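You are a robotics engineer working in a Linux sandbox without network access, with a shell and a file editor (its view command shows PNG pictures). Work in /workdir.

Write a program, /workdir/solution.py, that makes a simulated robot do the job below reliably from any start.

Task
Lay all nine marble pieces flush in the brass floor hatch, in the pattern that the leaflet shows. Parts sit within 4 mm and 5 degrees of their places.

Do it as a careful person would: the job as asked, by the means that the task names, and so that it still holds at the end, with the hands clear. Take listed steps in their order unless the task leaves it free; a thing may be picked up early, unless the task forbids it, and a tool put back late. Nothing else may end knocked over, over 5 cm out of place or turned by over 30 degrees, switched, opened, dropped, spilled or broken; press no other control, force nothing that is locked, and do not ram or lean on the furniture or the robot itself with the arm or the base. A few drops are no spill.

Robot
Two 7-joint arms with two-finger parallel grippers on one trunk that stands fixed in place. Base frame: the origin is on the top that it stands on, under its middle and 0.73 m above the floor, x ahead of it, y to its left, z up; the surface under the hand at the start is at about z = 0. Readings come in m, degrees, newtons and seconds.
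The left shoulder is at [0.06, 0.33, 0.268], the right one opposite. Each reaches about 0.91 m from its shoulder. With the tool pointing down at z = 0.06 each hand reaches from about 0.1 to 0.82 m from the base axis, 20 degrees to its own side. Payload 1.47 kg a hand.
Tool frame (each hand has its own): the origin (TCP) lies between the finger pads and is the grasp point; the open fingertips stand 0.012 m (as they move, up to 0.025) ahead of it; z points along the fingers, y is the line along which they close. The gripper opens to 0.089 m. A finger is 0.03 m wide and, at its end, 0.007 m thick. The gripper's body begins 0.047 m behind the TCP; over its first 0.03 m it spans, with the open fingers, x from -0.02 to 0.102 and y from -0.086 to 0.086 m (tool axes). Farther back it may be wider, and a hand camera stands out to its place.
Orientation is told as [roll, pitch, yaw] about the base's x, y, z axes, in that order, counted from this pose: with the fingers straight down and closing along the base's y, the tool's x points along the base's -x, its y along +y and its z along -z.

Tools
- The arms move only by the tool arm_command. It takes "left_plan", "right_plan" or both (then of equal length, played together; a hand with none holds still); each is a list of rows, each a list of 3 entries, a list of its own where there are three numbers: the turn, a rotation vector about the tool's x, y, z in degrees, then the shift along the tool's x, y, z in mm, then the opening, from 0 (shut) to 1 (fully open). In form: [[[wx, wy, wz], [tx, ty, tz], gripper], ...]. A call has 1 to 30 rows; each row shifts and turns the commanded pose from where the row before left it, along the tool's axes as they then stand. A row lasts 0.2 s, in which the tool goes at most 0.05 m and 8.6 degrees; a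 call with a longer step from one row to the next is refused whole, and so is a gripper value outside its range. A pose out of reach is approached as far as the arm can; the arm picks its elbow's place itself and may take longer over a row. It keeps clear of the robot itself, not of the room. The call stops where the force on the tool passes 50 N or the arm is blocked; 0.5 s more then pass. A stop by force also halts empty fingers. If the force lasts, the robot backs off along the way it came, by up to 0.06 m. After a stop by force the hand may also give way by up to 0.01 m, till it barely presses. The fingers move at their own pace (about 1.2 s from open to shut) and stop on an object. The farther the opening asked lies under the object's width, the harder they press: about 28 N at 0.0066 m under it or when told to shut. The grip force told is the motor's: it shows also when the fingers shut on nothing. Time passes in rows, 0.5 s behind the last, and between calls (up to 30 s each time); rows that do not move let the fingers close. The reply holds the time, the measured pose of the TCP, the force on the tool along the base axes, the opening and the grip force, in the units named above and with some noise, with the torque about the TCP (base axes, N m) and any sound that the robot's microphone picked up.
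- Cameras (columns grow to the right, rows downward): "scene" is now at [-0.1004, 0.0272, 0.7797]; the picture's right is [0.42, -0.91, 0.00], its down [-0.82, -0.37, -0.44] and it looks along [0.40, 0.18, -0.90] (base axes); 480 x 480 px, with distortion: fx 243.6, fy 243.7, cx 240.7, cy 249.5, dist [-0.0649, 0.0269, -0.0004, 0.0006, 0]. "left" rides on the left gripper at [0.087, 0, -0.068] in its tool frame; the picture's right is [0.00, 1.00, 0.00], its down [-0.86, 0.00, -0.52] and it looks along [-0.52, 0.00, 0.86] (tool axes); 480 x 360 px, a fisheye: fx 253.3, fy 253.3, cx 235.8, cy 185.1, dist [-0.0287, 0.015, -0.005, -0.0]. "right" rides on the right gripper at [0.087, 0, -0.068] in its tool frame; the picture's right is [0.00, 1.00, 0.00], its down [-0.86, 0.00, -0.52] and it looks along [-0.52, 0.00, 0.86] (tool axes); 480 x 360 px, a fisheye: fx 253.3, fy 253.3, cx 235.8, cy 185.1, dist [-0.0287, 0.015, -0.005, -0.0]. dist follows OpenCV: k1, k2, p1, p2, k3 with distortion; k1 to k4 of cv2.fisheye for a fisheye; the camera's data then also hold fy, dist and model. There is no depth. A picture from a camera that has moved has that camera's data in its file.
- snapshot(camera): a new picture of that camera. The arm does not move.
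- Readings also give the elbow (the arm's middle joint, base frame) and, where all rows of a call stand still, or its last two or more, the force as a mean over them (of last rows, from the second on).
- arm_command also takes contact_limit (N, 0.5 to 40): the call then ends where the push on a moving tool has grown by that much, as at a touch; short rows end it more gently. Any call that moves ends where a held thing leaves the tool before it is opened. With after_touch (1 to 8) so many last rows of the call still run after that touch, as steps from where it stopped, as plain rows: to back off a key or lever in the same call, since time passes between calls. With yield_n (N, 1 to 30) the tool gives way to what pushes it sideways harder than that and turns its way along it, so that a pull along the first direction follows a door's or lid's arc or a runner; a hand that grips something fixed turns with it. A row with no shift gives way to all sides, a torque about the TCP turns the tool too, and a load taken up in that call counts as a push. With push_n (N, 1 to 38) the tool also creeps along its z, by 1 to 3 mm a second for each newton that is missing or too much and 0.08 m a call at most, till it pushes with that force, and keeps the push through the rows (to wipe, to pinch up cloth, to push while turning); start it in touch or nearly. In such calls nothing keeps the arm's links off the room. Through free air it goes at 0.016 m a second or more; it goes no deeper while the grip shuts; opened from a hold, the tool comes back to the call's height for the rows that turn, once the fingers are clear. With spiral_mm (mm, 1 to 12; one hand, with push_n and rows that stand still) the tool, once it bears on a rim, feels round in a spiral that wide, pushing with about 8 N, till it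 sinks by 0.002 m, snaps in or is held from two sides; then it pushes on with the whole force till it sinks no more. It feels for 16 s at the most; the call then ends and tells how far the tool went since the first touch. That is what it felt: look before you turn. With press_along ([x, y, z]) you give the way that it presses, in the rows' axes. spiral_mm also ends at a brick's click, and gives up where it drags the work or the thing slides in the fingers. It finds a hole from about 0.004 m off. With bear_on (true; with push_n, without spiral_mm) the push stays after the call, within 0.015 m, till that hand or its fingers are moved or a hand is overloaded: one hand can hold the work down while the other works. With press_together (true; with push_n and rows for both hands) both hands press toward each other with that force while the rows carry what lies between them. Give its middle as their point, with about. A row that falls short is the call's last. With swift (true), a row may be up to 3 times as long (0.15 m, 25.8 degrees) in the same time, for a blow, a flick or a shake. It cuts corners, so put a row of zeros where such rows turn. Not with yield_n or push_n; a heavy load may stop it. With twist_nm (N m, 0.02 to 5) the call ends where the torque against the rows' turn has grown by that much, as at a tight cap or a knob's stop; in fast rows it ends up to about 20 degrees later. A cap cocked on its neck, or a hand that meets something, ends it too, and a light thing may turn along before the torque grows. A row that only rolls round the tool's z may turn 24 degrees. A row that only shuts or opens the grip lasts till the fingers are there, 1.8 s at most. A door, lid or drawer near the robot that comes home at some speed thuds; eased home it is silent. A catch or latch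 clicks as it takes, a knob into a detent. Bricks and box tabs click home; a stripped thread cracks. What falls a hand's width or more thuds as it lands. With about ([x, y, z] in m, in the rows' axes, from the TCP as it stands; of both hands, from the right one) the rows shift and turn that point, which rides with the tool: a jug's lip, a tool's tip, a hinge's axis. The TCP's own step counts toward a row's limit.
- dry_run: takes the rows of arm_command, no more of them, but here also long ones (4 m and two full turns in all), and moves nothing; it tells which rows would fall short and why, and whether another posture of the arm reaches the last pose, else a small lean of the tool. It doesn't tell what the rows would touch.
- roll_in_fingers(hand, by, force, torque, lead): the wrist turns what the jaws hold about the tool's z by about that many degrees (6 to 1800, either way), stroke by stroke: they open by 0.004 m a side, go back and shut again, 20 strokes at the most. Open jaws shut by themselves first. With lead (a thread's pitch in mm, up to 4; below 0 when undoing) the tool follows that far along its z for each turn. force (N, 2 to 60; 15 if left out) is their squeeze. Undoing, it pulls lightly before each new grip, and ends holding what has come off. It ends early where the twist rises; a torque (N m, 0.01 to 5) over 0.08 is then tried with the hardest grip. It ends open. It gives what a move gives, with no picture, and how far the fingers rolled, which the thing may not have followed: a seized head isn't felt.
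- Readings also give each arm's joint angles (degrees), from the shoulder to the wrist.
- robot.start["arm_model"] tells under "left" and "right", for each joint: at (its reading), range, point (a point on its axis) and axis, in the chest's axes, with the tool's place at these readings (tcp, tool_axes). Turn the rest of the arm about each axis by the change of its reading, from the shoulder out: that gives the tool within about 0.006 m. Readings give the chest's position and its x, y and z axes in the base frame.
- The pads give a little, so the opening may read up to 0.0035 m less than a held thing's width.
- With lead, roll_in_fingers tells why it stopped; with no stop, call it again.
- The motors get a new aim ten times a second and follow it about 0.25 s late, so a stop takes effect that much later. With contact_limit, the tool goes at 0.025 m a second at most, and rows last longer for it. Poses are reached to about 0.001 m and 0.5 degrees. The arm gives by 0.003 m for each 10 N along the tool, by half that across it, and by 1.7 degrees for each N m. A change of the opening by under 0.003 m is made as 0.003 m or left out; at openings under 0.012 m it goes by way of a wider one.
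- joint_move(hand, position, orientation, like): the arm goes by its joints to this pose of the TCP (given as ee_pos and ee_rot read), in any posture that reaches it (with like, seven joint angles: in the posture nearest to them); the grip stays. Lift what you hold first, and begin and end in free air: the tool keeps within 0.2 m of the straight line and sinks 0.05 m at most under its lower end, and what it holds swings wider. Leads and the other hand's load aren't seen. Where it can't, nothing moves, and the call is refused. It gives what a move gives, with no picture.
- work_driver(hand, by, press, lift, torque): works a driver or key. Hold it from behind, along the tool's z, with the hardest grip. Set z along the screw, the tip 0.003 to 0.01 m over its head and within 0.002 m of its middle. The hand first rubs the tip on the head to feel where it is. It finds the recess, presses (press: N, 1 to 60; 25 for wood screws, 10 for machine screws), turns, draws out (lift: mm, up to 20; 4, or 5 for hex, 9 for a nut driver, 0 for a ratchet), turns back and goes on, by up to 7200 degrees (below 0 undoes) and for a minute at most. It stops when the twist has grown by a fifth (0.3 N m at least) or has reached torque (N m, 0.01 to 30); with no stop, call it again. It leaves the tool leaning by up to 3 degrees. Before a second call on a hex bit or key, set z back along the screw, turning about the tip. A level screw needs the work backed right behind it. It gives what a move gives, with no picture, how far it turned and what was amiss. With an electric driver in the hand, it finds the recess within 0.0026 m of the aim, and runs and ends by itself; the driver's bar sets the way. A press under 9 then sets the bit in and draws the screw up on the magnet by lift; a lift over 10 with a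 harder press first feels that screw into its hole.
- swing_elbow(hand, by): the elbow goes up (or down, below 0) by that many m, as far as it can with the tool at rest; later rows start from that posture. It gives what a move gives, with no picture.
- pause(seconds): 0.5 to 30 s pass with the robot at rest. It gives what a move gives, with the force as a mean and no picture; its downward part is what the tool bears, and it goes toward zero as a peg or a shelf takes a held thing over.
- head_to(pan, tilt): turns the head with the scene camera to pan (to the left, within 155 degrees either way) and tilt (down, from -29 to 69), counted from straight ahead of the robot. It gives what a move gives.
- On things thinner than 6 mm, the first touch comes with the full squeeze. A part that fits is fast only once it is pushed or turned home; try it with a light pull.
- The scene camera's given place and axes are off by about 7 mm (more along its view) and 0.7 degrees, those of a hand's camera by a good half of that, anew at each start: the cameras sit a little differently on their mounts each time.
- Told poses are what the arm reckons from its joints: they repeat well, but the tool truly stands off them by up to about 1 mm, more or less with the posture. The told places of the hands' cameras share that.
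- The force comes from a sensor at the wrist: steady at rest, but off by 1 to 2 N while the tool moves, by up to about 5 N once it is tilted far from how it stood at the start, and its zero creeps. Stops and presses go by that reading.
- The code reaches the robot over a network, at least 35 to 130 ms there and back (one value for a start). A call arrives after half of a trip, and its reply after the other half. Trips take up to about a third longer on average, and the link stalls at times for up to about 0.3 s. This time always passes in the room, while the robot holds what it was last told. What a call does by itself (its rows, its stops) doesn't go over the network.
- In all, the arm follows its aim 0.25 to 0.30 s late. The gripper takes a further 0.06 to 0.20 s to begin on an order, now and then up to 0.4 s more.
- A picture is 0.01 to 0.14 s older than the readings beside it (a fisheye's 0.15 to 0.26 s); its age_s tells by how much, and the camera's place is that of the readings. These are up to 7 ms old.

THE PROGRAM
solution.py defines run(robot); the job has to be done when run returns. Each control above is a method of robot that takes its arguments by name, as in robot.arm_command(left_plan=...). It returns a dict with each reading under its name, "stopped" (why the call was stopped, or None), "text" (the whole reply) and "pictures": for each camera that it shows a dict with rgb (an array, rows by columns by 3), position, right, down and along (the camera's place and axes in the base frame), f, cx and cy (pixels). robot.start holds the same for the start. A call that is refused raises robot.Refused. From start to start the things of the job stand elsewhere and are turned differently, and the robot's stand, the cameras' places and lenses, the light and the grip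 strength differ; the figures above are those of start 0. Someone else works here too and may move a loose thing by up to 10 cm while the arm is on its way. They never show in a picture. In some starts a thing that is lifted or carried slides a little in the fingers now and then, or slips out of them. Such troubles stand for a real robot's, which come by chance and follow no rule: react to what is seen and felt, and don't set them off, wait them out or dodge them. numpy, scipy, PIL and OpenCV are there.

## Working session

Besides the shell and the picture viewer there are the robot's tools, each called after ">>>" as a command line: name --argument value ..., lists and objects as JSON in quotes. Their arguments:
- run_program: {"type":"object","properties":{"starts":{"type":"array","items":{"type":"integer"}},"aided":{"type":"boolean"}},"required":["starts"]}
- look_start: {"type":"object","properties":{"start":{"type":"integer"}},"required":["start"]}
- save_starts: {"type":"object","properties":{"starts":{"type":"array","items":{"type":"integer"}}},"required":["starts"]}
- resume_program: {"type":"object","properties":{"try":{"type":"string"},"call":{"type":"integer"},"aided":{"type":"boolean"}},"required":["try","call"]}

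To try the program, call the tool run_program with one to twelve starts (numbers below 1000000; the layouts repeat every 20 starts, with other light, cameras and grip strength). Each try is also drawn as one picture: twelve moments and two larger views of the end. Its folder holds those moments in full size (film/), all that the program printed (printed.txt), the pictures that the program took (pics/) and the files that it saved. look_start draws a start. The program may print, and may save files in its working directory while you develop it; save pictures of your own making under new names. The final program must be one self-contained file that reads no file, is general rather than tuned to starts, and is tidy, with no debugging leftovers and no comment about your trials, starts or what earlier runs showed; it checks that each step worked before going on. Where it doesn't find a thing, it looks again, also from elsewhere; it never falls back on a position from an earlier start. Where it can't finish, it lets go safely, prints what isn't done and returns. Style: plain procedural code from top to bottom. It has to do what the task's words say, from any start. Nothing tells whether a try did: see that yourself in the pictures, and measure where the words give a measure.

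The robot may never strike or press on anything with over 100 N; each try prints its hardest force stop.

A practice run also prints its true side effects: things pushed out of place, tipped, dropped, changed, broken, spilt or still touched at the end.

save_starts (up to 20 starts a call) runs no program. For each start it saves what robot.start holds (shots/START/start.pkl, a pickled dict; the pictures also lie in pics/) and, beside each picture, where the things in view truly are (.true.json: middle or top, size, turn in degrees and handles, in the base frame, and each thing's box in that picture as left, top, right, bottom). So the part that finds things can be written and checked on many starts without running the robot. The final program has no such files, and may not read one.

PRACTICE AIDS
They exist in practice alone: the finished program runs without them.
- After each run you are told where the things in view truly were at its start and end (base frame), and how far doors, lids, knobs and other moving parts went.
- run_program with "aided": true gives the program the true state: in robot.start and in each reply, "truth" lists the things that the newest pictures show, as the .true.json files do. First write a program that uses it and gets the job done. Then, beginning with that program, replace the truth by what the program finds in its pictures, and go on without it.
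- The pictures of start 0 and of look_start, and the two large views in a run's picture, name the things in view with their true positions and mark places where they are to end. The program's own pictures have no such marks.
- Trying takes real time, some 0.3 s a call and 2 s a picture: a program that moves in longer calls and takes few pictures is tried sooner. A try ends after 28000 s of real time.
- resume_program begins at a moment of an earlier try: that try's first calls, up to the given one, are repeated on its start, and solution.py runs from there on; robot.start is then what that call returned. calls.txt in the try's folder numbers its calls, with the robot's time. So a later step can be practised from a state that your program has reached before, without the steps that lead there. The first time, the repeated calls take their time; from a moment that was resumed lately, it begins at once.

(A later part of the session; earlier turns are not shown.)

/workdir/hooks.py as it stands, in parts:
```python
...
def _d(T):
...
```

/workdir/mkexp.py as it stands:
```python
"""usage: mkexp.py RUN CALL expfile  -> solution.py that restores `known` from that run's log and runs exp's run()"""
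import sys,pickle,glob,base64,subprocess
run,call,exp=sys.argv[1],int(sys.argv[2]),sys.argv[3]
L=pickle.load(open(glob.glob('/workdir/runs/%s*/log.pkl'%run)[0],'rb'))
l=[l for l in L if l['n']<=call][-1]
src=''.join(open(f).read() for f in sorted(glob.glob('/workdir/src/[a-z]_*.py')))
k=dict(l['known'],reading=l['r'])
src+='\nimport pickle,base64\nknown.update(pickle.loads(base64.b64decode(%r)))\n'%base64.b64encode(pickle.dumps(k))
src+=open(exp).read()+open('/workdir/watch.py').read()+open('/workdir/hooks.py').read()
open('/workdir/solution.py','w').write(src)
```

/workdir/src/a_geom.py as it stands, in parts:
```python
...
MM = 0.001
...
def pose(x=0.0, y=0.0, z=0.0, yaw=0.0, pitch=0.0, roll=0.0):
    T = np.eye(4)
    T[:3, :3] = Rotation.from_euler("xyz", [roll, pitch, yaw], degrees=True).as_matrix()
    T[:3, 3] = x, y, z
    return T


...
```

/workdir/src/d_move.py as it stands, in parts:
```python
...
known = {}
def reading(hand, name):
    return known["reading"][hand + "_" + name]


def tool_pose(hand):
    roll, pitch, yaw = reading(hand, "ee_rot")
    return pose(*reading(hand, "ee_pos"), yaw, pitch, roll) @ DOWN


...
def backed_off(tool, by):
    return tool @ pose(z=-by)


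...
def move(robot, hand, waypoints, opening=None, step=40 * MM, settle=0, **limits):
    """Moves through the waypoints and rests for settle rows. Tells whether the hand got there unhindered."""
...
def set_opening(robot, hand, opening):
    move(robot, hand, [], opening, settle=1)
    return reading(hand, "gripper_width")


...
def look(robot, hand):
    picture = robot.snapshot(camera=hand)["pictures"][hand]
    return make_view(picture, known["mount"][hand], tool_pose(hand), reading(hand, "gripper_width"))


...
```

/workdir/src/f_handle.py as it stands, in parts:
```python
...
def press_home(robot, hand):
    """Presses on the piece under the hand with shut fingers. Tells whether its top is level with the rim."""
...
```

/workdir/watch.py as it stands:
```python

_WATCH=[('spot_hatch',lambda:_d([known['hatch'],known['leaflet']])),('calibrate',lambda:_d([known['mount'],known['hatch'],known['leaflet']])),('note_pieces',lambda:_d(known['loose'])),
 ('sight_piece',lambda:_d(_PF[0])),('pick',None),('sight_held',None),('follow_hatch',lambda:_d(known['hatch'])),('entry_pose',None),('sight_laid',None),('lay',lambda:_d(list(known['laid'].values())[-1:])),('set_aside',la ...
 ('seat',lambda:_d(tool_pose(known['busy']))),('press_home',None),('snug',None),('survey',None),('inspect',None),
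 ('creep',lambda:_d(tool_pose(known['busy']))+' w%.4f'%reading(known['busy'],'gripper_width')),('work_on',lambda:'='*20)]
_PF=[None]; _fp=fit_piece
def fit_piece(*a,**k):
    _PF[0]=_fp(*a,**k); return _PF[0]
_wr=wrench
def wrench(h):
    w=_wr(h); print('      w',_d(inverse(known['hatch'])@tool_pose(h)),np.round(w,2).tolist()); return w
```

```bash
cd /workdir && cat > p <<'E'
#!/bin/bash
# p RUN START [from] [to]
grep -v '^ *$' /workdir/runs/$1_start$2/printed.txt | sed -e 's/stopped in row [0-9]* (\(left\|right\) hand): //' -e 's/the force on the tool changed by as much as was asked.*/TOUCH/' -e 's/ r-\?0.0 p-\?0.0//g' | cut -c1-${W:-190} | sed -n "${3:-1},${4:-\$}p"
E
chmod +x p; ./p 011 16 9 130
```

```text
#42 calibrate (left) -> True ({left:[0.4 2.3 -6.6|y0.0 r-0.2 p0.0], right:[-0.7 -0.5 -2.4|y0.1 r0.1 p0.2]}, [346.6 68.1 22.0|y-7.3], [510.0 -4.0 0.0|y3.0])
#51 note_pieces ((view45, view48, view51)) -> None ((white, [373.1 -121.0 15.2|y55.7]), (white, [247.0 -108.0 15.6|y6.4]), (black, [231.5 -255.4 15.7|y-8.6]), (black, [324.0 -227.1 15.0|y48.
#51 survey (left) -> None 
#54 sight_piece ((view54), 7) -> True ([285.7 280.1 15.4|y89.8 r4.5 p-0.4], 0.9668)
#56 sight_piece ((view54, view56), 7) -> True ([286.3 280.7 16.3|y89.9 r1.0 p0.7], 0.8341)
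#58 sight_piece ((view54, view56, view58), 7) -> True ([286.5 281.0 16.3|y89.9], 0.8385)
#60 creep (left, ([286.5 281.0 42.3|y89.9])) -> True [287.0 281.0 41.6|y89.7 r-0.0 p0.2] w0.0344
#62 pick (left, 7, [0.0 0.0 25.9|y0.0]) -> [-0.1 0.0 25.4|y0.0 r0.0 p-0.2] 
#62 entry_pose (1) -> ([-62.5 0.0 -8.0|y-90.0], 0.0006) 
   #65 TRUTH [('strip', (0.285, 0.078, 0.049), -97.0, 0)]
#65 sight_held (view65, strip, [-0.1 0.0 25.4|y0.0 r0.0 p-0.2]) -> [0.4 -0.7 25.9|y0.1 r0.1 p-0.3] 
#65 follow_hatch (view65) -> True [346.5 67.6 21.9|y-7.3]
   #67 TRUTH [('strip', (0.286, 0.076, 0.034), -97.0, 0)]
#67 sight_held (view67, strip, [0.4 -0.7 25.9|y0.1 r0.1 p-0.3]) -> [0.7 -0.1 26.4|y-0.0 r0.2 p-0.3] 
#67 follow_hatch (view67) -> True [346.9 67.8 21.3|y-7.3]
      w [-61.8 -1.0 38.0|y-89.9 r-0.1 p0.1] [0.3, 0.3, -1.5, -0.05, 0.04, 0.0]
      w [-61.8 -1.0 38.0|y-89.9 r-0.1 p0.1] [0.3, 0.3, -1.5, -0.05, 0.04, 0.0]
      w [-61.9 0.1 34.9|y-89.9 r-0.1 p0.1] [0.2, 0.3, -1.0, -0.04, 0.03, 0.0]
      w [-62.1 -0.2 32.1|y-90.0 r-0.1 p0.2] [0.6, -0.5, -0.6, -0.03, 0.04, -0.02]
      w [-62.4 -0.4 29.0|y-89.9 r-0.1 p0.1] [0.2, -0.3, -1.0, -0.06, 0.07, 0.02]
      w [-62.2 -0.1 26.0|y-89.9 r-0.1 p0.1] [0.4, -0.1, -1.2, -0.03, 0.05, 0.0]
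#72 seat (left, strip, [284.8 74.9 47.5|y-97.3 r0.2 p0.3]) -> True [285.2 75.6 47.3|y-97.2 r-0.1 p0.1]
   #78 arm_command left [0.2852, 0.0744, 0.0463] w 0.0 F [0.5, 0.1, -0.1] TOUCH
#78 creep (left, ([284.4 74.9 43.2|y-97.3])) -> False [285.2 74.4 46.3|y-97.2 r-0.1 p0.1] w0.0000
#79 press_home (left) -> True 
#79 lay (left, strip, [-0.1 0.0 25.4|y0.0 r0.0 p-0.2], 1) -> None ([-62.3 0.7 -8.0|y-89.9])
   #82 TRUTH [('strip', (0.29, 0.075, 0.014), -97.0, 0)]
#82 follow_hatch (view82) -> True [346.7 67.8 21.6|y-7.2]
#82 sight_laid ((view82), 1) -> ([-63.6 0.7 -8.0|y-89.7], 0.5521) 
#82 inspect (left) -> None 
#82 work_on ((0, 1)) -> None ====================
#85 sight_piece ((view85), 5) -> True ([342.4 279.5 14.5|y-90.3 r3.1 p-0.3], 0.9762)
#87 sight_piece ((view85, view87), 5) -> True ([342.0 279.7 14.8|y-90.0], 0.7727)
#89 sight_piece ((view85, view87, view89), 5) -> True ([342.2 279.7 14.9|y-90.0], 0.7683)
#91 creep (left, ([342.2 279.7 40.8|y-90.0])) -> True [342.4 279.3 41.0|y-90.2 r-0.2 p0.1] w0.0344
#93 pick (left, 5, [0.0 0.0 25.9|y0.0]) -> [0.4 0.0 26.2|y0.0 r0.0 p-0.1] 
#93 entry_pose (0) -> ([62.5 0.0 -8.0|y90.0], 0.0006) 
   #96 TRUTH [('strip', (0.409, 0.06, 0.05), 83.0, 0)]
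#96 sight_held (view96, strip, [0.4 0.0 26.2|y0.0 r0.0 p-0.1]) -> [0.4 -0.2 25.9|y-0.6 r-0.0 p-0.1] 
#96 follow_hatch (view96) -> True [347.0 68.3 22.3|y-7.3]
   #98 TRUTH [('strip', (0.409, 0.06, 0.035), 82.0, 0)]
#98 sight_held (view98, strip, [0.4 -0.2 25.9|y-0.6 r-0.0 p-0.1]) -> [-0.5 0.4 25.9|y-0.1 r0.0 p0.1] 
#98 follow_hatch (view98) -> True [346.8 68.1 22.4|y-7.3]
      w [62.4 0.1 37.8|y89.5 r0.1 p0.1] [0.1, 0.3, -1.3, -0.06, 0.0, 0.01]
      w [62.4 0.1 37.8|y89.5 r0.1 p0.1] [0.1, 0.3, -1.3, -0.06, 0.0, 0.01]
      w [63.2 -0.2 35.6|y90.0 r0.2 p0.1] [0.0, 0.5, -1.6, -0.08, -0.02, 0.0]
      w [63.2 -0.4 33.4|y90.0 r0.2 p0.1] [0.0, 0.3, -1.6, -0.05, 0.0, 0.01]
      w [63.1 -0.2 30.7|y90.0 r0.2 p0.1] [0.3, 0.7, -1.3, -0.11, 0.03, 0.0]
      w [63.1 -0.1 27.5|y90.0 r0.2 p0.1] [0.3, 0.3, -1.5, -0.05, 0.03, 0.0]
      w [63.2 -0.1 26.3|y90.0 r0.2 p0.1] [0.4, 0.3, -1.6, -0.04, 0.03, 0.0]
#104 seat (left, strip, [409.2 59.6 48.5|y82.6 r0.0 p-0.1]) -> True [409.5 59.9 48.7|y82.7 r0.2 p0.1]
#110 creep (left, ([409.4 60.2 43.2|y82.5])) -> True [409.9 59.7 46.2|y82.6 r0.2 p0.0] w0.0000
#111 press_home (left) -> True 
#111 lay (left, strip, [0.4 0.0 26.2|y0.0 r0.0 p-0.1], 0) -> None ([62.7 0.3 -8.0|y90.1])
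   #114 TRUTH [('strip', (0.409, 0.059, 0.014), 83.0, 0)]
#114 follow_hatch (view114) -> True [346.7 68.6 21.9|y-7.3]
#114 sight_laid ((view114), 1) -> ([-63.3 0.8 -8.0|y-90.7], 0.5155) 
#114 sight_laid ((view114), 0) -> ([62.4 -0.2 -8.0|y89.9], 0.9441) 
#114 inspect (left) -> None 
#114 work_on ((0)) -> None ====================
#117 sight_piece ((view117), 5) -> True ([399.7 279.8 14.0|y-90.5 r3.9 p-1.2], 0.8856)
#119 sight_piece ((view117, view119), 5) -> True ([398.5 280.1 16.7|y-89.9], 0.8172)
#121 sight_piece ((view117, view119, view121), 5) -> True ([398.4 280.1 16.6|y-90.0], 0.8377)
#123 creep (left, ([398.4 280.1 42.6|y-90.0])) -> True [398.7 279.6 42.6|y-90.0 r0.1 p-0.1] w0.0341
#125 pick (left, 5, [0.0 0.0 25.9|y0.0]) -> [0.4 0.0 25.9|y0.0 r0.0 p0.1] 
#125 entry_pose (2) -> ([0.5 62.8 -8.0|y180.0], 0.0003332) 
   #128 TRUTH [('strip', (0.354, 0.131, 0.05), 172.0, 0)]
#128 sight_held (view128, strip, [0.4 0.0 25.9|y0.0 r0.0 p0.1]) -> [-1.6 -0.2 28.0|y0.0 r0.1 p-0.3] 
#128 follow_hatch (view128) -> True [346.4 67.9 21.9|y-7.2]
   #130 TRUTH [('strip', (0.356, 0.129, 0.036), 173.0, 1)]
#130 sight_held (view130, strip, [-1.6 -0.2 28.0|y0.0 r0.1 p-0.3]) -> [-1.5 -0.4 27.8|y-0.0 r0.1 p-0.4] 
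#130 follow_hatch (view130) -> True [346.3 68.2 22.3|y-7.2]
      w [1.8 61.9 40.1|y179.8 r0.3 p0.4] [0.4, 0.2, -1.2, -0.03, 0.05, 0.0]
      w [1.8 61.9 40.1|y179.8 r0.3 p0.4] [0.4, 0.2, -1.2, -0.03, 0.05, 0.0]
      w [2.1 62.0 38.2|y179.8 r0.3 p0.4] [0.0, 0.5, -1.0, -0.08, -0.01, 0.0]
      w [1.9 62.3 36.0|y179.8 r0.3 p0.4] [-0.1, 0.4, -0.9, -0.07, -0.02, 0.0]
      w [2.0 62.4 34.6|y179.7 r0.2 p0.1] [-0.1, 0.7, 0.9, 0.0, 0.13, -0.03]
      w [2.2 62.5 33.8|y179.7 r0.3 p-0.2] [-0.4, 1.5, 4.4, -0.03, 0.33, -0.06]
      w [2.2 62.3 33.5|y179.7 r0.3 p0.0] [0.6, 1.8, 4.9, -0.02, 0.3, -0.08]
      w [2.2 62.4 33.3|y179.8 r0.4 p-0.0] [0.8, 0.2, 4.6, -0.03, 0.33, 0.0]
      w [2.3 62.5 32.0|y179.8 r0.4 p-0.1] [-1.7, 0.4, 6.3, -0.08, 0.34, 0.03]
      w [2.3 62.6 31.1|y179.8 r0.4 p-0.0] [0.1, 0.8, 5.8, -0.08, 0.33, -0.01]
      w [2.4 62.5 30.1|y179.8 r0.4 p-0.0] [-0.1, 1.1, 6.3, -0.08, 0.32, -0.01]
      w [2.2 62.3 29.2|y179.8 r0.4 p-0.0] [0.0, 1.1, 6.4, -0.08, 0.34, -0.01]
      w [2.4 62.3 27.9|y179.8 r0.4 p-0.0] [-0.5, 1.3, 7.4, -0.08, 0.33, 0.0]
      w [2.2 62.6 27.6|y179.5 r0.2 p0.1] [0.6, -1.2, 5.3, -0.11, 0.33, 0.11]
      w [2.1 62.6 27.5|y179.5 r0.3 p-0.1] [0.6, 0.4, 5.0, -0.07, 0.32, 0.01]
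#145 seat (left, strip, [355.9 129.9 48.5|y172.7 r0.1 p0.4]) -> True [356.3 130.1 49.8|y172.3 r0.3 p-0.2]
   #151 arm_command left [0.3553, 0.1303, 0.0576] w 0.0 F [-0.1, 1.2, 1.6] TOUCH
#151 creep (left, ([355.0 131.6 43.2|y172.6])) -> False [355.3 130.3 57.6|y172.7 r-0.1 p-0.4] w0.0000
#152 press_home (left) -> False 
#152 lay (left, strip, [0.4 0.0 25.9|y0.0 r0.0 p0.1], 2) -> None ([62.4 -0.2 -8.0|y89.9])
#152 work_on ((2, 3)) -> None ====================
   #155 TRUTH [('strip', (0.29, 0.074, 0.014), -97.0, 0), ('strip', (0.356, 0.13, 0.023), 172.0, 9)]
#155 sight_piece ((view155), 5) -> True ([230.3 280.8 18.1|y-90.1], 0.9552)
#157 sight_piece ((view155, view157), 5) -> True ([230.5 280.3 16.3|y-89.9], 0.8508)
#159 sight_piece ((view155, view157, view159), 5) -> True ([230.5 280.3 16.2|y-90.0], 0.8527)
#161 creep (left, ([230.5 280.3 42.1|y-90.0])) -> True [230.7 279.8 42.5|y-90.1 r-0.3 p-0.2] w0.0341
#163 pick (left, 5, [0.0 0.0 25.9|y0.0]) -> [0.6 0.0 26.4|y0.0 r0.0 p0.2] 
#163 entry_pose (2) -> ([0.5 62.8 -8.0|y180.0], 0.0003332) 
   #166 TRUTH [('strip', (0.355, 0.13, 0.05), 173.0, 0)]
#166 sight_held (view166, strip, [0.6 0.0 26.4|y0.0 r0.0 p0.2]) -> [8.0 -0.4 23.9|y-0.7 r-0.0 p-1.5] 
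#166 follow_hatch (view166) -> True [346.2 67.9 22.4|y-7.2]
   #168 TRUTH [('strip', (0.35, 0.128, 0.04), 172.0, 7), ('strip', (0.356, 0.13, 0.023), 172.0, 7)]
#168 sight_held (view168, strip, [8.0 -0.4 23.9|y-0.7 r-0.0 p-1.5]) -> [3.0 -1.0 21.5|y-0.6 r-0.1 p-6.0] 
#168 follow_hatch (view168) -> True [346.3 67.9 22.8|y-7.3]
#170 sight_held (view170, strip, [3.0 -1.0 21.5|y-0.6 r-0.1 p-6.0]) -> [-1.3 -0.7 20.6|y0.1 r-0.2 p-13.1] 
#170 follow_hatch (view170) -> True [346.5 67.9 22.4|y-7.3]
   #174 arm_command left [0.2845, 0.2178, 0.0528] w 0.0245 F [0.2, 0.3, -1.1] TOUCH
#177 set_aside (left, strip, [0.6 0.0 26.4|y0.0 r0.0 p0.2]) -> None ((strip, [285.0 217.7 26.4|y172.0 r0.1 p-0.1]))
#177 lay (left, strip, [0.6 0.0 26.4|y0.0 r0.0 p0.2], 2) -> None ([62.4 -0.2 -8.0|y89.9])
#177 work_on ((2, 3)) -> None ====================
   #180 TRUTH [('strip', (0.282, 0.218, 0.016), 171.0, 0), ('strip', (0.289, 0.075, 0.014), -97.0, 0)]
#180 sight_piece ((view180), 5) -> True ([281.5 218.5 17.5|y170.6], 0.7179)
#182 sight_piece ((view180, view182), 5) -> True ([281.0 218.6 17.3|y170.6], 0.7502)
#184 sight_piece ((view180, view182, view184), 5) -> True ([281.0 218.6 17.2|y170.6], 0.7843)
#186 creep (left, ([281.0 218.6 43.1|y170.6])) -> True [281.2 218.6 43.9|y170.5 r-0.1 p-0.2] w0.0347
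#188 pick (left, 5, [0.0 0.0 25.9|y0.0]) -> [-0.3 0.0 26.0|y0.0 r0.0 p0.2] 
#188 entry_pose (2) -> ([0.5 62.8 -8.0|y180.0], 0.0003332) 
   #191 TRUTH [('strip', (0.356, 0.13, 0.05), 173.0, 0)]
#191 sight_held (view191, strip, [-0.3 0.0 26.0|y0.0 r0.0 p0.2]) -> [-0.6 -0.9 26.6|y0.1 r0.0 p0.6] 
#191 follow_hatch (view191) -> True [346.2 68.5 22.2|y-7.2]
```

```bash
cd /workdir && cat > e6.py <<'E'
def run(robot):
    h='left'; known['reading']=robot.start
    known['aim'][h]=pose(*(np.array([284.8,74.9,47.5])*MM-tool_pose(h)[:3,3]))@tool_pose(h)
    def rep(tag):
        T=tool_pose(h); print(tag,'at',_d(T),'w',reading(h,'gripper_width'),'F',reading(h,'wrist_force'),'M',reading(h,'wrist_torque')); look(robot,h)
    rep('held')
    set_opening(robot,h,26.9*MM); rep('open1')
    set_opening(robot,h,32.4*MM); rep('open2')
    move(robot, h, [backed_off(known["aim"][h], 20 * MM)], step=10 * MM); rep('up')
    press_home(robot,h); rep('pressed')
E
python3 mkexp.py 011_start16 72 e6.py
```

```text
(no output)
```

>>> resume_program --try "011_start16" --call 72 --aided true

```text
start 16: the program ran to its end; ended at 105 s after 12 calls; force stops 0; side effects: none; picture: runs/012_start16/film.png
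truly, at the start (base frame, m): floor hatch middle [0.347, 0.068, 0.011], turned 173.0 degrees; amber border strip middle [0.231, 0.28, 0.016], turned -90.0 degrees; white marble tile middle [0.247, -0.106, 0.016], turned 6.0 degrees; amber border strip middle [0.287, 0.28, 0.016], turned 90.0 degrees; black marble tile middle [0.324, -0.224, 0.016], turned 48.0 degrees; amber border strip middle [0.343, 0.28, 0.016], turned -90.0 degrees; white marble tile middle [0.373, -0.118, 0.016], turned 56.0 degrees; amber border strip middle [0.399, 0.28, 0.016], turned -90.0 degrees; black marble tile middle [0.232, -0.254, 0.016], turned -8.0 degrees; amber diamond middle [0.313, -0.159, 0.016], turned -84.0 degrees; leaflet middle [0.585, 0.011, 0.133], turned -90.0 degrees; blue parts board middle [0.313, -0.159, 0.004], turned -84.0 degrees; blue parts board middle [0.315, 0.28, 0.004], turned -90.0 degrees
truly, at the end (base frame, m): floor hatch middle [0.347, 0.068, 0.011], turned 173.0 degrees; amber border strip middle [0.231, 0.28, 0.016], turned -90.0 degrees; white marble tile middle [0.247, -0.106, 0.016], turned 6.0 degrees; amber border strip middle [0.291, 0.074, 0.014], turned -96.0 degrees; black marble tile middle [0.324, -0.224, 0.016], turned 48.0 degrees; amber border strip middle [0.343, 0.28, 0.016], turned -90.0 degrees; white marble tile middle [0.373, -0.118, 0.016], turned 56.0 degrees; amber border strip middle [0.399, 0.28, 0.016], turned -90.0 degrees; black marble tile middle [0.232, -0.254, 0.016], turned -8.0 degrees; amber diamond middle [0.313, -0.159, 0.016], turned -84.0 degrees; blue parts board middle [0.315, 0.28, 0.004], turned -90.0 degrees; blue parts board middle [0.313, -0.159, 0.004], turned -84.0 degrees; leaflet middle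 [0.585, 0.011, 0.133], turned -90.0 degrees
```

```bash
cd /workdir && W=400 ./p 012 16; W=200 ./p 011 3 | grep -n -B12 -A6 'passed\|force on the tool\|blocked' | head -90
```

```text
held at [285.0 75.5 47.2|y-97.2 r-0.1 p0.1] w 0.0245 F [0.4, -0.1, -1.2] M [-0.03, 0.05, 0.0]
   #1 TRUTH [('hatch', (0.347, 0.068, 0.011), 173.0, 0), ('strip', (0.231, 0.28, 0.016), -90.0, 0), ('white', (0.247, -0.106, 0.016), 6.0, 0), ('strip', (0.285, 0.077, 0.021), -97.0, 0), ('black', (0.324, -0.224, 0.016), 48.0, 0), ('strip', (0.343, 0.28, 0.016), -90.0, 0), ('white', (0.373, -0.118, 0.016), 56.0, 0), ('strip', (0.399, 0.28, 0.016), -90.0, 0), ('black', (0.232, -0.254, 0.016), -8.0,
open1 at [284.9 75.4 47.3|y-97.2 r0.4 p0.2] w 0.0267 F [0.6, 0.0, 0.4] M [-0.04, 0.09, 0.01]
   #3 TRUTH [('strip', (0.289, 0.076, 0.014), -97.0, 0)]
open2 at [284.9 75.4 47.2|y-97.2 r0.4 p0.2] w 0.0319 F [0.6, 0.1, 0.0] M [-0.02, 0.08, 0.0]
up at [284.8 74.7 66.6|y-97.2 r0.4 p0.2] w 0.0319 F [0.1, 0.3, -0.5] M [-0.05, 0.0, 0.0]
   #10 arm_command left [0.2857, 0.0747, 0.0463] w 0.0 F [0.4, 0.2, 0.2] TOUCH
#10 creep (left, ([284.8 74.9 43.2|y-97.2])) -> False [285.7 74.7 46.3|y-97.2 r0.4 p0.2] w0.0000
#11 press_home (left) -> True 
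pressed at [285.0 75.0 76.0|y-97.2 r0.5 p0.2] w 0.0 F [0.4, 0.5, -0.2] M [-0.06, 0.05, 0.01]
   #12 TRUTH [('strip', (0.291, 0.074, 0.014), -96.0, 0)]
END calls 12 real 12 laid {}
147-   #205 TRUTH [('strip', (0.334, 0.243, 0.021), -176.0, 47), ('strip', (0.336, 0.241, 0.043), -175.0, 1)]
148-#205 sight_held (view205, strip, [-0.8 -1.0 26.0|y0.0 r0.0 p0.1]) -> [-0.7 -0.9 26.1|y-0.1 r0.1 p-0.3] 
149-#205 follow_hatch (view205) -> True [339.0 179.4 22.0|y4.6]
150-   #207 TRUTH [('strip', (0.401, 0.183, 0.014), 94.0, 0), ('strip', (0.334, 0.243, 0.02), -176.0, 50)]
151-#207 sight_held (view207, strip, [-0.7 -0.9 26.1|y-0.1 r0.1 p-0.3]) -> [-2.1 -0.9 21.2|y-0.1 r0.1 p-1.6] 
152-#207 follow_hatch (view207) -> True [338.9 179.6 21.9|y4.5]
153-   #209 TRUTH [('strip', (0.334, 0.244, 0.02), -176.0, 52), ('strip', (0.337, 0.241, 0.043), -176.0, 0)]
154-#209 sight_held (view209, strip, [-2.1 -0.9 21.2|y-0.1 r0.1 p-1.6]) -> [-2.2 -0.7 14.2|y-0.0 r0.2 p-2.7] 
155-#209 follow_hatch (view209) -> True [339.0 179.4 21.9|y4.6]
156-   #211 TRUTH [('strip', (0.334, 0.244, 0.02), -176.0, 51)]
157-#211 sight_held (view211, strip, [-2.2 -0.7 14.2|y-0.0 r0.2 p-2.7]) -> [-1.0 -1.2 9.0|y-0.2 r0.2 p-3.1] 
158-#211 follow_hatch (view211) -> True [339.1 179.5 22.0|y4.5]
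159:   #212 arm_command left [0.3382, 0.2415, 0.053] w 0.024 F [-1.7, 1.7, 4.5] the force on the tool passed its limit at 58 N (the readings are from after the  []
160-   #213 TRUTH [('strip', (0.402, 0.183, 0.014), 94.0, 0), ('strip', (0.278, 0.173, 0.014), -85.0, 0), ('strip', (0.334, 0.243, 0.021), -176.0, 49), ('strip', (0.338, 0.241, 0.044), -176.0, 1)]
161-#213 sight_held (view213, strip, [-1.0 -1.2 9.0|y-0.2 r0.2 p-3.1]) -> [-1.9 -0.7 9.0|y0.1 r0.3 p-3.2] 
162-#213 follow_hatch (view213) -> True [339.1 179.0 22.1|y4.5]
163-   #217 arm_command left [0.27, 0.3144, 0.033] w 0.024 F [-0.2, 0.2, 0.9] TOUCH
164-#220 set_aside (left, strip, [-0.2 0.0 25.6|y0.0 r0.0 p0.1]) -> None ((strip, [269.9 314.4 7.4|y-175.5 r0.0 p0.4]))
165-#220 lay (left, strip, [-0.2 0.0 25.6|y0.0 r0.0 p0.1], 2) -> None ([62.1 1.3 -8.0|y90.2])
--
177-   #236 TRUTH [('strip', (0.335, 0.244, 0.02), -176.0, 52), ('strip', (0.337, 0.242, 0.043), -175.0, 1)]
178-#236 sight_held (view236, strip, [-0.0 -0.7 26.3|y-0.0]) -> [0.2 -0.9 26.0|y-0.3 r0.1 p-0.1] 
179-#236 follow_hatch (view236) -> True [339.0 179.4 22.1|y4.5]
180-   #238 TRUTH [('strip', (0.335, 0.244, 0.02), -176.0, 54)]
181-#238 sight_held (view238, strip, [0.2 -0.9 26.0|y-0.3 r0.1 p-0.1]) -> [-1.2 -0.8 21.8|y-0.1 r0.2 p-0.8] 
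182-#238 follow_hatch (view238) -> True [339.0 179.5 21.9|y4.5]
183-   #240 TRUTH [('strip', (0.335, 0.244, 0.02), -176.0, 57)]
184-#240 sight_held (view240, strip, [-1.2 -0.8 21.8|y-0.1 r0.2 p-0.8]) -> [-1.3 -0.7 14.9|y0.0 r0.1 p-1.4] 
185-#240 follow_hatch (view240) -> True [338.9 179.4 21.9|y4.5]
186-   #242 TRUTH [('strip', (0.337, 0.241, 0.042), -176.0, 1)]
187-#242 sight_held (view242, strip, [-1.3 -0.7 14.9|y0.0 r0.1 p-1.4]) -> [-1.6 -0.5 11.3|y-0.0 r0.2 p-1.5] 
188-#242 follow_hatch (view242) -> True [339.0 179.4 22.0|y4.6]
189:   #243 arm_command left [0.3369, 0.2416, 0.0529] w 0.0244 F [-1.3, 0.7, 3.9] the force on the tool passed its limit at 55 N (the readings are from after the  []
190-   #244 TRUTH [('strip', (0.335, 0.244, 0.021), -176.0, 52)]
191-#244 sight_held (view244, strip, [-1.6 -0.5 11.3|y-0.0 r0.2 p-1.5]) -> [-1.5 -0.7 11.2|y0.2 r0.2 p-1.4] 
192-#244 follow_hatch (view244) -> True [339.0 179.5 22.1|y4.5]
193-   #248 arm_command left [0.2699, 0.3143, 0.0336] w 0.0244 F [-0.3, -0.4, 0.8] TOUCH
194-#251 set_aside (left, strip, [0.2 0.0 25.6|y0.0 r0.0 p-0.2]) -> None ((strip, [270.3 314.1 8.0|y-175.7 r0.5 p0.2]))
195-#251 lay (left, strip, [0.2 0.0 25.6|y0.0 r0.0 p-0.2], 2) -> None ([62.1 1.3 -8.0|y90.2])
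```

```bash
cd /workdir && W=170 ./p 011 3 | grep -v 'sight_piece\|follow_hatch' | sed -n 9,90p; echo; W=170 ./p 011 2 | grep -v 'sight_piece\|follow_hatch\|  w \[' | sed -n 9,130p
```

```text
#51 survey (left) -> None 
#54 pick (left, 7, [0.0 0.0 25.9|y0.0]) -> None 
#54 work_on ((0, 1)) -> None ====================
#57 pick (left, 7, [0.0 0.0 25.9|y0.0]) -> None 
#57 work_on ((0, 1)) -> None ====================
#66 creep (left, ([286.4 380.7 41.4|y90.0])) -> True [286.5 380.6 41.3|y90.1 r0.0 p-0.3] w0.0340
#68 pick (left, 7, [0.0 0.0 25.9|y0.0]) -> [0.1 0.0 25.8|y0.0 r0.0 p0.3] 
#68 entry_pose (1) -> ([-62.5 0.0 -8.0|y-90.0], 0.0006) 
   #71 TRUTH [('strip', (0.277, 0.175, 0.047), -86.0, 0)]
#71 sight_held (view71, strip, [0.1 0.0 25.8|y0.0 r0.0 p0.3]) -> [1.1 -0.8 28.3|y-0.0 r0.0 p0.2] 
   #73 TRUTH [('strip', (0.278, 0.174, 0.034), -86.0, 0)]
#73 sight_held (view73, strip, [1.1 -0.8 28.3|y-0.0 r0.0 p0.2]) -> [0.9 -0.6 28.3|y-0.0 r0.1 p0.1] 
      w [-61.6 -1.1 40.2|y-90.4 r0.0 p-0.3] [-0.2, 0.2, -0.9, -0.04, -0.03, 0.0]
      w [-61.6 -1.1 40.2|y-90.4 r0.0 p-0.3] [-0.2, 0.2, -0.9, -0.04, -0.03, 0.0]
      w [-61.6 -0.9 37.2|y-90.4 r0.0 p-0.3] [-0.1, 0.1, -0.9, -0.01, 0.0, 0.0]
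      w [-61.6 -0.1 34.1|y-90.4 r0.0 p-0.3] [-0.1, -0.1, -0.4, 0.0, -0.02, 0.01]
      w [-61.7 -0.3 30.7|y-89.9 r0.0 p-0.3] [-0.2, 0.2, -1.1, -0.05, -0.03, -0.01]
      w [-61.7 -0.4 27.3|y-89.9 r0.0 p-0.3] [-0.2, -0.3, -0.9, 0.04, -0.02, 0.01]
      w [-61.6 -0.5 26.0|y-89.9 r0.0 p-0.3] [-0.3, -0.1, -1.0, 0.0, -0.04, 0.0]
#79 seat (left, strip, [277.1 173.6 48.3|y-85.5 r0.1 p-0.1]) -> True [277.4 173.9 48.1|y-85.4 r0.0 p-0.3]
   #85 arm_command left [0.2775, 0.1738, 0.0463] w 0.0 F [0.5, -0.8, 0.3] TOUCH
#85 creep (left, ([277.0 174.0 43.2|y-85.5])) -> False [277.5 173.8 46.3|y-85.4 r-0.0 p0.2] w0.0000
#86 press_home (left) -> True 
#86 lay (left, strip, [0.1 0.0 25.8|y0.0 r0.0 p0.3], 1) -> None ([-62.2 0.2 -8.0|y-89.9])
   #89 TRUTH [('strip', (0.28, 0.175, 0.014), -87.0, 0)]
#89 sight_laid ((view89), 1) -> ([-62.4 0.8 -8.0|y-90.1], 0.672) 
#89 inspect (left) -> None 
#89 work_on ((0, 1)) -> None ====================
#98 creep (left, ([223.6 418.7 41.8|y104.1])) -> True [224.2 419.2 42.4|y104.1 r-0.1 p0.0] w0.0344
#100 pick (left, 7, [0.0 0.0 25.9|y180.0]) -> [0.5 0.0 25.1|y180.0] 
#100 entry_pose (0) -> ([62.5 0.0 -8.0|y90.0], 0.0006) 
   #103 TRUTH [('strip', (0.402, 0.185, 0.049), 95.0, 0)]
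#103 sight_held (view103, strip, [0.5 0.0 25.1|y180.0]) -> [1.4 -0.5 25.9|y179.9 r0.0 p-0.1] 
   #105 TRUTH [('strip', (0.403, 0.184, 0.034), 95.0, 0)]
#105 sight_held (view105, strip, [1.4 -0.5 25.9|y179.9 r0.0 p-0.1]) -> [1.3 -0.5 25.9|y-179.8] 
      w [64.0 -1.2 37.5|y-89.9 r0.2 p0.2] [0.0, 0.1, -0.7, -0.03, 0.0, 0.0]
      w [64.0 -1.2 37.5|y-89.9 r0.2 p0.2] [0.0, 0.1, -0.7, -0.03, 0.0, 0.0]
      w [63.4 -1.5 34.5|y-89.9 r0.2 p0.2] [0.4, -0.2, -0.7, 0.02, 0.06, 0.0]
      w [63.2 -1.6 31.5|y-90.0 r0.2 p0.2] [-0.3, -0.1, -0.8, 0.02, 0.01, -0.03]
      w [63.1 -1.5 28.0|y-89.9 r0.2 p0.2] [-0.1, -0.2, -0.6, 0.02, 0.0, -0.01]
      w [63.3 -1.6 25.8|y-89.9 r0.2 p0.2] [0.2, 0.0, -0.9, -0.01, 0.04, -0.01]
#110 seat (left, strip, [401.7 182.8 47.3|y-85.2]) -> True [402.0 182.5 47.0|y-85.3 r0.2 p0.2]
#116 creep (left, ([401.7 182.5 43.2|y-85.3])) -> True [402.4 182.6 46.0|y-85.3 r0.2 p0.1] w0.0000
#117 press_home (left) -> True 
#117 lay (left, strip, [0.5 0.0 25.1|y180.0], 0) -> None ([62.8 -0.3 -8.0|y89.9])
   #120 TRUTH [('strip', (0.399, 0.184, 0.014), 94.0, 0)]
#120 sight_laid ((view120), 1) -> ([-62.4 1.5 -8.0|y-90.2], 0.6172) 
#120 sight_laid ((view120), 0) -> ([62.1 1.3 -8.0|y90.2], 0.745) 
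#120 inspect (left) -> None 
#120 work_on ((0)) -> None ====================
#129 creep (left, ([342.5 380.3 41.9|y-89.9])) -> True [343.1 380.5 41.5|y-89.7 r0.1 p0.0] w0.0344
#131 pick (left, 6, [0.0 0.0 25.9|y0.0]) -> [-0.2 0.0 25.6|y0.0] 
#131 entry_pose (2) -> ([0.0 63.2 -8.0|y180.0], -0.0002721) 
   #134 TRUTH [('strip', (0.334, 0.242, 0.049), -175.0, 0)]
#134 sight_held (view134, strip, [-0.2 0.0 25.6|y0.0]) -> [-1.2 -0.7 25.9|y0.1 r0.1 p0.2] 
   #136 TRUTH [('strip', (0.335, 0.242, 0.033), -175.0, 0)]
#136 sight_held (view136, strip, [-1.2 -0.7 25.9|y0.1 r0.1 p0.2]) -> [-1.6 -0.7 26.2|y0.0 r0.1 p0.1] 
      w [2.3 62.6 37.4|y-179.9 r0.0 p0.1] [0.2, 0.0, -0.9, 0.0, 0.04, 0.0]
      w [2.3 62.6 37.4|y-179.9 r0.0 p0.1] [0.2, 0.0, -0.9, 0.0, 0.04, 0.0]
      w [2.0 62.8 34.6|y-179.9 r0.0 p0.1] [0.1, 0.0, -0.8, -0.03, 0.01, 0.01]
      w [2.4 62.3 33.8|y-179.9 r0.1 p0.1] [-0.4, 2.2, 5.4, -0.05, 0.08, -0.01]
      w [2.4 62.3 33.8|y-179.9 r0.1 p0.1] [-0.5, 0.5, 7.6, -0.03, 0.15, 0.01]
      w [2.4 62.3 33.8|y-179.9 r0.1 p0.1] [-0.3, 0.6, 7.6, -0.05, 0.17, 0.0]
      w [2.5 62.3 33.8|y-179.9 r0.1 p0.1] [-0.3, 0.3, 7.6, -0.01, 0.17, 0.0]
      w [2.5 62.3 33.7|y-179.9 r0.1 p0.1] [-2.0, 1.0, 10.7, -0.03, 0.14, -0.01]
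      w [2.6 62.4 33.7|y-179.9 r0.2 p0.1] [-1.3, -1.7, 9.9, -0.01, 0.17, 0.02]
      w [2.6 62.3 33.7|y-179.9 r0.1 p0.1] [0.5, 2.0, 9.8, -0.02, 0.21, -0.03]
      w [2.5 62.4 33.6|y-179.9 r0.2 p0.4] [0.3, 0.0, 18.4, 0.06, 0.2, -0.01]
      w [2.5 62.5 33.4|y-179.9 r0.5 p0.3] [1.6, 0.1, 26.2, -0.03, 0.02, -0.02]
      w [-0.9 62.9 26.4|y179.1 r0.4 p0.1] [2.8, -4.5, 20.5, -0.12, 0.04, -0.18]
      w [-1.3 62.3 25.1|y179.5 r-0.5 p-0.2] [-4.4, -2.7, 30.4, 0.35, -0.03, 0.13]
      w [-1.3 62.2 25.1|y179.5 r-0.6 p-0.1] [-2.7, -1.6, 29.9, 0.4, -0.08, 0.08]
#151 seat (left, strip, [335.5 242.0 47.8|y-175.4 r0.1 p-0.1]) -> True [332.7 241.4 46.8|y-175.9 r-0.6 p-0.1]
   #157 arm_command left [0.3265, 0.2426, 0.0555] w 0.0244 F [-0.2, -3.4, 1.0] TOUCH
#157 creep (left, ([325.7 243.9 43.2|y-175.9])) -> False [326.5 242.6 55.5|y-176.0 r0.0 p0.1] w0.0244
#158 press_home (left) -> False 
#158 lay (left, strip, [-0.2 0.0 25.6|y0.0], 2) -> None ([62.1 1.3 -8.0|y90.2])
#158 work_on ((2, 3)) -> None ====================
   #161 TRUTH [('strip', (0.401, 0.183, 0.014), 93.0, 0), ('strip', (0.278, 0.174, 0.014), -84.0, 0), ('strip', (0.33, 0.244, 0.022), -179.0, 44)]
#167 creep (left, ([398.3 380.3 42.3|y-89.8])) -> True [397.7 380.1 42.0|y-89.7 r-0.0 p0.1] w0.0348
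#169 pick (left, 5, [0.0 0.0 25.9|y0.0]) -> [0.2 0.0 25.8|y0.0 r0.0 p-0.1] 
#169 entry_pose (2) -> ([0.0 63.2 -8.0|y180.0], -0.0002721) 

#51 survey (left) -> None 
#60 creep (left, ([287.1 410.9 42.9|y90.6])) -> True [286.7 410.7 42.4|y90.6 r0.0 p-0.1] w0.0340
#62 pick (left, 7, [0.0 0.0 25.9|y0.0]) -> [-0.2 0.0 25.3|y0.0 r0.0 p0.1] 
#62 entry_pose (1) -> ([-62.5 0.0 -8.0|y-90.0], 0.0006) 
   #65 TRUTH [('strip', (0.272, 0.175, 0.049), -99.0, 0)]
#65 sight_held (view65, strip, [-0.2 0.0 25.3|y0.0 r0.0 p0.1]) -> [-0.3 0.5 26.1|y0.1 r0.1 p0.4] 
   #67 TRUTH [('strip', (0.271, 0.174, 0.032), -99.0, 0)]
#67 sight_held (view67, strip, [-0.3 0.5 26.1|y0.1 r0.1 p0.4]) -> [-0.4 0.6 26.2|y0.0 r0.3 p-0.0] 
#75 seat (left, strip, [271.4 174.9 46.4|y-99.0 r0.3 p0.0]) -> True [272.3 175.4 47.3|y-99.1 r0.1 p0.0]
   #81 arm_command left [0.2716, 0.1755, 0.0464] w 0.0 F [-0.3, -0.1, 0.2] TOUCH
#81 creep (left, ([271.3 175.9 43.2|y-99.2])) -> False [271.6 175.5 46.4|y-99.1 r0.2 p0.0] w0.0000
#82 press_home (left) -> True 
#82 lay (left, strip, [-0.2 0.0 25.3|y0.0 r0.0 p0.1], 1) -> None ([-61.8 0.6 -8.0|y-90.1])
   #85 TRUTH [('strip', (0.273, 0.175, 0.014), -99.0, 0)]
#85 sight_laid ((view85), 1) -> ([-61.7 0.4 -8.0|y-90.0], 0.9069) 
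#85 inspect (left) -> None 
#85 work_on ((0, 1)) -> None ====================
#94 creep (left, ([345.7 379.9 41.5|y-90.1 r-6.4 p0.2])) -> True [345.4 379.8 41.7|y-90.0 r-6.1 p0.3] w0.0340
#96 pick (left, 6, [0.0 0.0 25.9|y0.0]) -> [0.1 0.0 26.0|y0.0 r0.0 p-0.1] 
#96 entry_pose (0) -> ([62.5 0.0 -8.0|y90.0], 0.0006) 
   #99 TRUTH [('strip', (0.396, 0.155, 0.051), 81.0, 6)]
#99 sight_held (view99, strip, [0.1 0.0 26.0|y0.0 r0.0 p-0.1]) -> [-0.3 -0.6 26.1|y0.2 r-0.2 p0.0] 
   #101 TRUTH [('strip', (0.396, 0.155, 0.036), 81.0, 6)]
#101 sight_held (view101, strip, [-0.3 -0.6 26.1|y0.2 r-0.2 p0.0]) -> [2.1 -1.0 23.1|y-0.4 r-0.3 p1.9] 
   #103 TRUTH [('strip', (0.395, 0.158, 0.032), 81.0, 6)]
#103 sight_held (view103, strip, [2.1 -1.0 23.1|y-0.4 r-0.3 p1.9]) -> [3.7 -1.3 20.6|y-0.7 r-0.4 p3.1] 
   #105 TRUTH [('strip', (0.397, 0.16, 0.029), 81.0, 7)]
#105 sight_held (view105, strip, [3.7 -1.3 20.6|y-0.7 r-0.4 p3.1]) -> [3.7 -1.0 20.5|y-0.8 r-0.4 p3.3] 
   #109 arm_command left [0.1955, 0.1678, 0.0396] w 0.0248 F [0.0, 0.3, -1.7] TOUCH
#112 set_aside (left, strip, [3.7 -1.0 20.5|y-0.8 r-0.4 p3.3]) -> None ((strip, [196.2 165.1 18.9|y81.4]))
#112 lay (left, strip, [0.1 0.0 26.0|y0.0 r0.0 p-0.1], 0) -> None ([-61.7 0.4 -8.0|y-90.0])
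#112 work_on ((0)) -> None ====================
   #115 TRUTH [('strip', (0.196, 0.169, 0.008), 80.0, 0)]
#115 note_pieces ((view115), arr) -> None ((white, [269.4 25.8 15.2|y104.3]), (white, [379.7 -10.2 15.7|y150.8 r-2.5 p1.4]), (black, [124.1 -146.5 6.3|y-75.9 r-16.0 p5.1]
#115 pick (left, 7, [0.0 0.0 25.9|y0.0]) -> None 
#115 work_on ((0)) -> None ====================
#124 creep (left, ([231.9 380.1 42.3|y90.0])) -> True [232.8 380.5 41.6|y90.3 r-0.1 p0.1] w0.0348
#126 pick (left, 6, [0.0 0.0 25.9|y180.0]) -> [0.2 0.0 25.6|y180.0 r0.0 p0.1] 
#126 entry_pose (0) -> ([62.5 0.0 -8.0|y90.0], 0.0006) 
   #129 TRUTH [('strip', (0.397, 0.156, 0.048), 81.0, 0)]
#129 sight_held (view129, strip, [0.2 0.0 25.6|y180.0 r0.0 p0.1]) -> [-0.4 0.8 26.0|y-179.8 r0.0 p-0.3] 
   #131 TRUTH [('strip', (0.395, 0.156, 0.033), 81.0, 0)]
#131 sight_held (view131, strip, [-0.4 0.8 26.0|y-179.8 r0.0 p-0.3]) -> [-0.1 0.8 26.2|y-179.7 r0.1 p-0.0] 
#136 seat (left, strip, [395.1 155.4 48.2|y-98.7 r-0.1 p-0.0]) -> True [394.8 155.9 47.9|y-98.7 r0.1 p-0.2]
#142 creep (left, ([394.3 155.0 43.2|y-98.7])) -> True [395.4 155.2 46.2|y-98.7 r0.0 p-0.1] w0.0000
#143 press_home (left) -> True 
#143 lay (left, strip, [0.2 0.0 25.6|y180.0 r0.0 p0.1], 0) -> None ([62.2 0.4 -8.0|y90.0])
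   #146 TRUTH [('strip', (0.395, 0.156, 0.014), 81.0, 0)]
#146 sight_laid ((view146), 1) -> ([-61.5 0.6 -8.0|y-90.1], 0.9438) 
#146 sight_laid ((view146), 0) -> ([61.8 0.8 -8.0|y90.2], 0.8522) 
#146 inspect (left) -> None 
#146 work_on ((0)) -> None ====================
#155 creep (left, ([196.5 169.4 33.2|y80.0])) -> True [197.4 169.9 33.6|y79.7 r-0.2 p0.0] w0.0348
#157 pick (left, 6, [0.0 0.0 25.9|y0.0]) -> [0.6 0.0 26.3|y0.0] 
#157 entry_pose (2) -> ([0.0 63.2 -8.0|y180.0], -0.00015) 
   #160 TRUTH [('strip', (0.346, 0.228, 0.051), 171.0, 0)]
#160 sight_held (view160, strip, [0.6 0.0 26.3|y0.0]) -> [1.1 0.4 26.5|y0.1 r0.0 p-0.2] 
   #162 TRUTH [('strip', (0.345, 0.229, 0.035), 171.0, 0)]
#162 sight_held (view162, strip, [1.1 0.4 26.5|y0.1 r0.0 p-0.2]) -> [1.4 -0.1 26.2|y0.1 r0.0 p-0.3] 
#167 seat (left, strip, [342.2 227.4 48.9|y171.1 r0.0 p0.3]) -> True [342.0 227.3 48.9|y171.0 r0.0 p0.4]
   #173 arm_command left [0.3426, 0.2267, 0.0464] w 0.0 F [-1.6, 1.0, 3.6] TOUCH
#173 creep (left, ([341.1 226.6 43.2|y171.2])) -> False [342.6 226.7 46.4|y171.2 r0.3 p0.0] w0.0000
#174 press_home (left) -> True 
#174 lay (left, strip, [0.6 0.0 26.3|y0.0], 2) -> None ([-0.2 63.1 -8.0|y179.9])
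   #177 TRUTH [('strip', (0.344, 0.227, 0.014), 171.0, 0)]
#177 sight_laid ((view177), 1) -> ([-61.8 0.6 -8.0|y-90.1], 0.7698) 
#177 sight_laid ((view177), 0) -> ([62.1 1.0 -8.0|y90.0], 0.8848) 
#177 sight_laid ((view177), 2) -> ([1.0 62.6 -8.0|y179.7], 0.888) 
#177 inspect (left) -> None 
#177 work_on ((2, 3)) -> None ====================
#186 creep (left, ([399.9 379.5 42.5|y-90.2])) -> True [400.6 379.7 42.2|y-90.3 r-0.2 p0.1] w0.0340
#188 pick (left, 5, [0.0 0.0 25.9|y0.0]) -> [-0.2 0.0 25.5|y0.0 r0.0 p-0.1] 
#188 entry_pose (3) -> ([0.0 -62.5 -8.0|y0.0], 0.0004854) 
   #192 TRUTH [('strip', (0.325, 0.105, 0.046), -9.0, 0)]
#192 sight_held (view192, strip, [-0.2 0.0 25.5|y0.0 r0.0 p-0.1]) -> [1.7 0.5 30.2|y-0.1 r-0.1 p-1.5] 
   #194 TRUTH [('strip', (0.327, 0.103, 0.034), -9.0, 1)]
#194 sight_held (view194, strip, [1.7 0.5 30.2|y-0.1 r-0.1 p-1.5]) -> [-1.8 0.3 30.6|y0.1 r-0.1 p-0.3] 
   #196 TRUTH [('strip', (0.324, 0.103, 0.035), -9.0, 0)]
#196 sight_held (view196, strip, [-1.8 0.3 30.6|y0.1 r-0.1 p-0.3]) -> [-1.7 0.1 30.6|y0.0 r-0.1 p-0.3] 
#203 seat (left, strip, [322.9 103.0 48.2|y-9.0 r-0.1 p0.3]) -> True [323.4 103.4 48.7|y-9.0 r-0.2 p0.2]
#209 creep (left, ([322.2 102.9 43.2|y-8.9])) -> True [323.0 103.2 46.4|y-8.9 r-0.2 p0.1] w0.0000
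#210 press_home (left) -> True 
#210 lay (left, strip, [-0.2 0.0 25.5|y0.0 r0.0 p-0.1], 3) -> None ([0.5 -62.1 -8.0|y0.0])
   #213 TRUTH [('strip', (0.272, 0.175, 0.014), -99.0, 0), ('strip', (0.324, 0.104, 0.014), -9.0, 0)]
#213 sight_laid ((view213), 1) -> ([-61.8 -0.1 -8.0|y-89.8], 0.8573) 
#213 sight_laid ((view213), 0) -> ([61.9 1.2 -8.0|y89.8], 0.8779) 
#213 sight_laid ((view213), 2) -> ([1.7 62.2 -8.0|y180.0], 0.8777) 
#213 sight_laid ((view213), 3) -> ([0.9 -61.7 -8.0|y0.1], 0.9404) 
#213 inspect (left) -> None 
#213 work_on ((3)) -> None ====================
#222 creep (left, ([271.4 24.6 40.8|y103.8])) -> True [271.5 24.8 41.8|y103.8 r0.1 p-0.2] w0.0604
#224 pick (left, 0, [0.0 0.0 23.9|y0.0]) -> [0.3 0.0 24.8|y0.0 r0.0 p0.2] 
#224 entry_pose (5) -> ([-24.5 24.8 -8.0|y90.0], 0.000377) 
   #227 TRUTH [('white', (0.315, 0.194, 0.05), 81.0, 0)]
#227 sight_held (view227, white, [0.3 0.0 24.8|y0.0 r0.0 p0.2]) -> [-1.9 -0.3 27.2|y0.0 r0.0 p-1.7] 
   #229 TRUTH [('white', (0.314, 0.192, 0.036), 81.0, 2)]
#229 sight_held (view229, white, [-1.9 -0.3 27.2|y0.0 r0.0 p-1.7]) -> [-1.9 -0.4 27.0|y-0.0 r0.1 p-2.0] 
#244 seat (left, white, [312.5 192.5 46.8|y80.9 r0.1 p2.0]) -> True [312.9 193.8 48.2|y80.9 r0.2 p2.2]
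#250 creep (left, ([311.2 193.7 43.2|y80.9])) -> True [312.5 194.5 46.4|y80.9 r-0.2 p0.1] w0.0000
#251 press_home (left) -> True 
#251 lay (left, white, [0.3 0.0 24.8|y0.0 r0.0 p0.2], 5) -> None ([-24.3 26.0 -8.0|y90.0])
   #254 TRUTH [('white', (0.312, 0.192, 0.014), 81.0, 0), ('strip', (0.272, 0.176, 0.014), -99.0, 0)]
#254 sight_laid ((view254), 1) -> ([-62.2 -0.3 -8.0|y-90.0], 0.8242) 
#254 sight_laid ((view254), 0) -> ([62.2 -0.1 -8.0|y89.8], 0.9218) 
#254 sight_laid ((view254), 2) -> ([1.7 62.9 -8.0|y179.6], 0.7718) 
#254 sight_laid ((view254), 3) -> ([0.8 -61.9 -8.0|y0.1], 0.8691) 
#254 sight_laid ((view254), 5) -> ([-25.0 23.8 -8.0|y89.8], 0.8887) 
#254 inspect (left) -> None 
#254 work_on ((4, 5)) -> None ====================
#263 creep (left, ([381.7 -12.5 40.5|y-119.6])) -> True [381.9 -12.4 42.0|y-119.7 r0.0 p-0.1] w0.0596
#265 pick (left, 0, [0.0 0.0 23.9|y90.0]) -> [-0.2 0.0 25.3|y90.0 r0.1 p0.0] 
#265 entry_pose (4) -> ([24.8 -24.5 -8.0|y-90.0], 0.0003319) 
   #269 TRUTH [('white', (0.356, 0.137, 0.051), -99.0, 0)]
#269 sight_held (view269, white, [-0.2 0.0 25.3|y90.0 r0.1 p0.0]) -> [-2.6 0.1 27.2|y90.1 r-0.5 p-0.1] 
   #271 TRUTH [('white', (0.353, 0.138, 0.037), -99.0, 1)]
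#271 sight_held (view271, white, [-2.6 0.1 27.2|y90.1 r-0.5 p-0.1]) -> [-2.6 0.3 27.1|y90.2 r-0.9 p-0.0] 
#286 seat (left, white, [352.7 137.1 46.8|y-8.8 r0.0 p0.9]) -> True [352.8 137.8 48.5|y-8.8 r0.0 p0.8]
#292 creep (left, ([352.6 137.7 43.2|y-8.6])) -> True [352.9 137.6 46.5|y-8.9 r0.2 p0.0] w0.0000
#293 press_home (left) -> True 
#293 lay (left, white, [-0.2 0.0 25.3|y90.0 r0.1 p0.0], 4) -> None ([24.8 -23.9 -8.0|y-90.0])
   #296 TRUTH [('white', (0.353, 0.138, 0.014), -99.0, 0)]
#296 sight_laid ((view296), 1) -> ([-62.2 -0.4 -8.0|y-90.1], 0.9211) 
```

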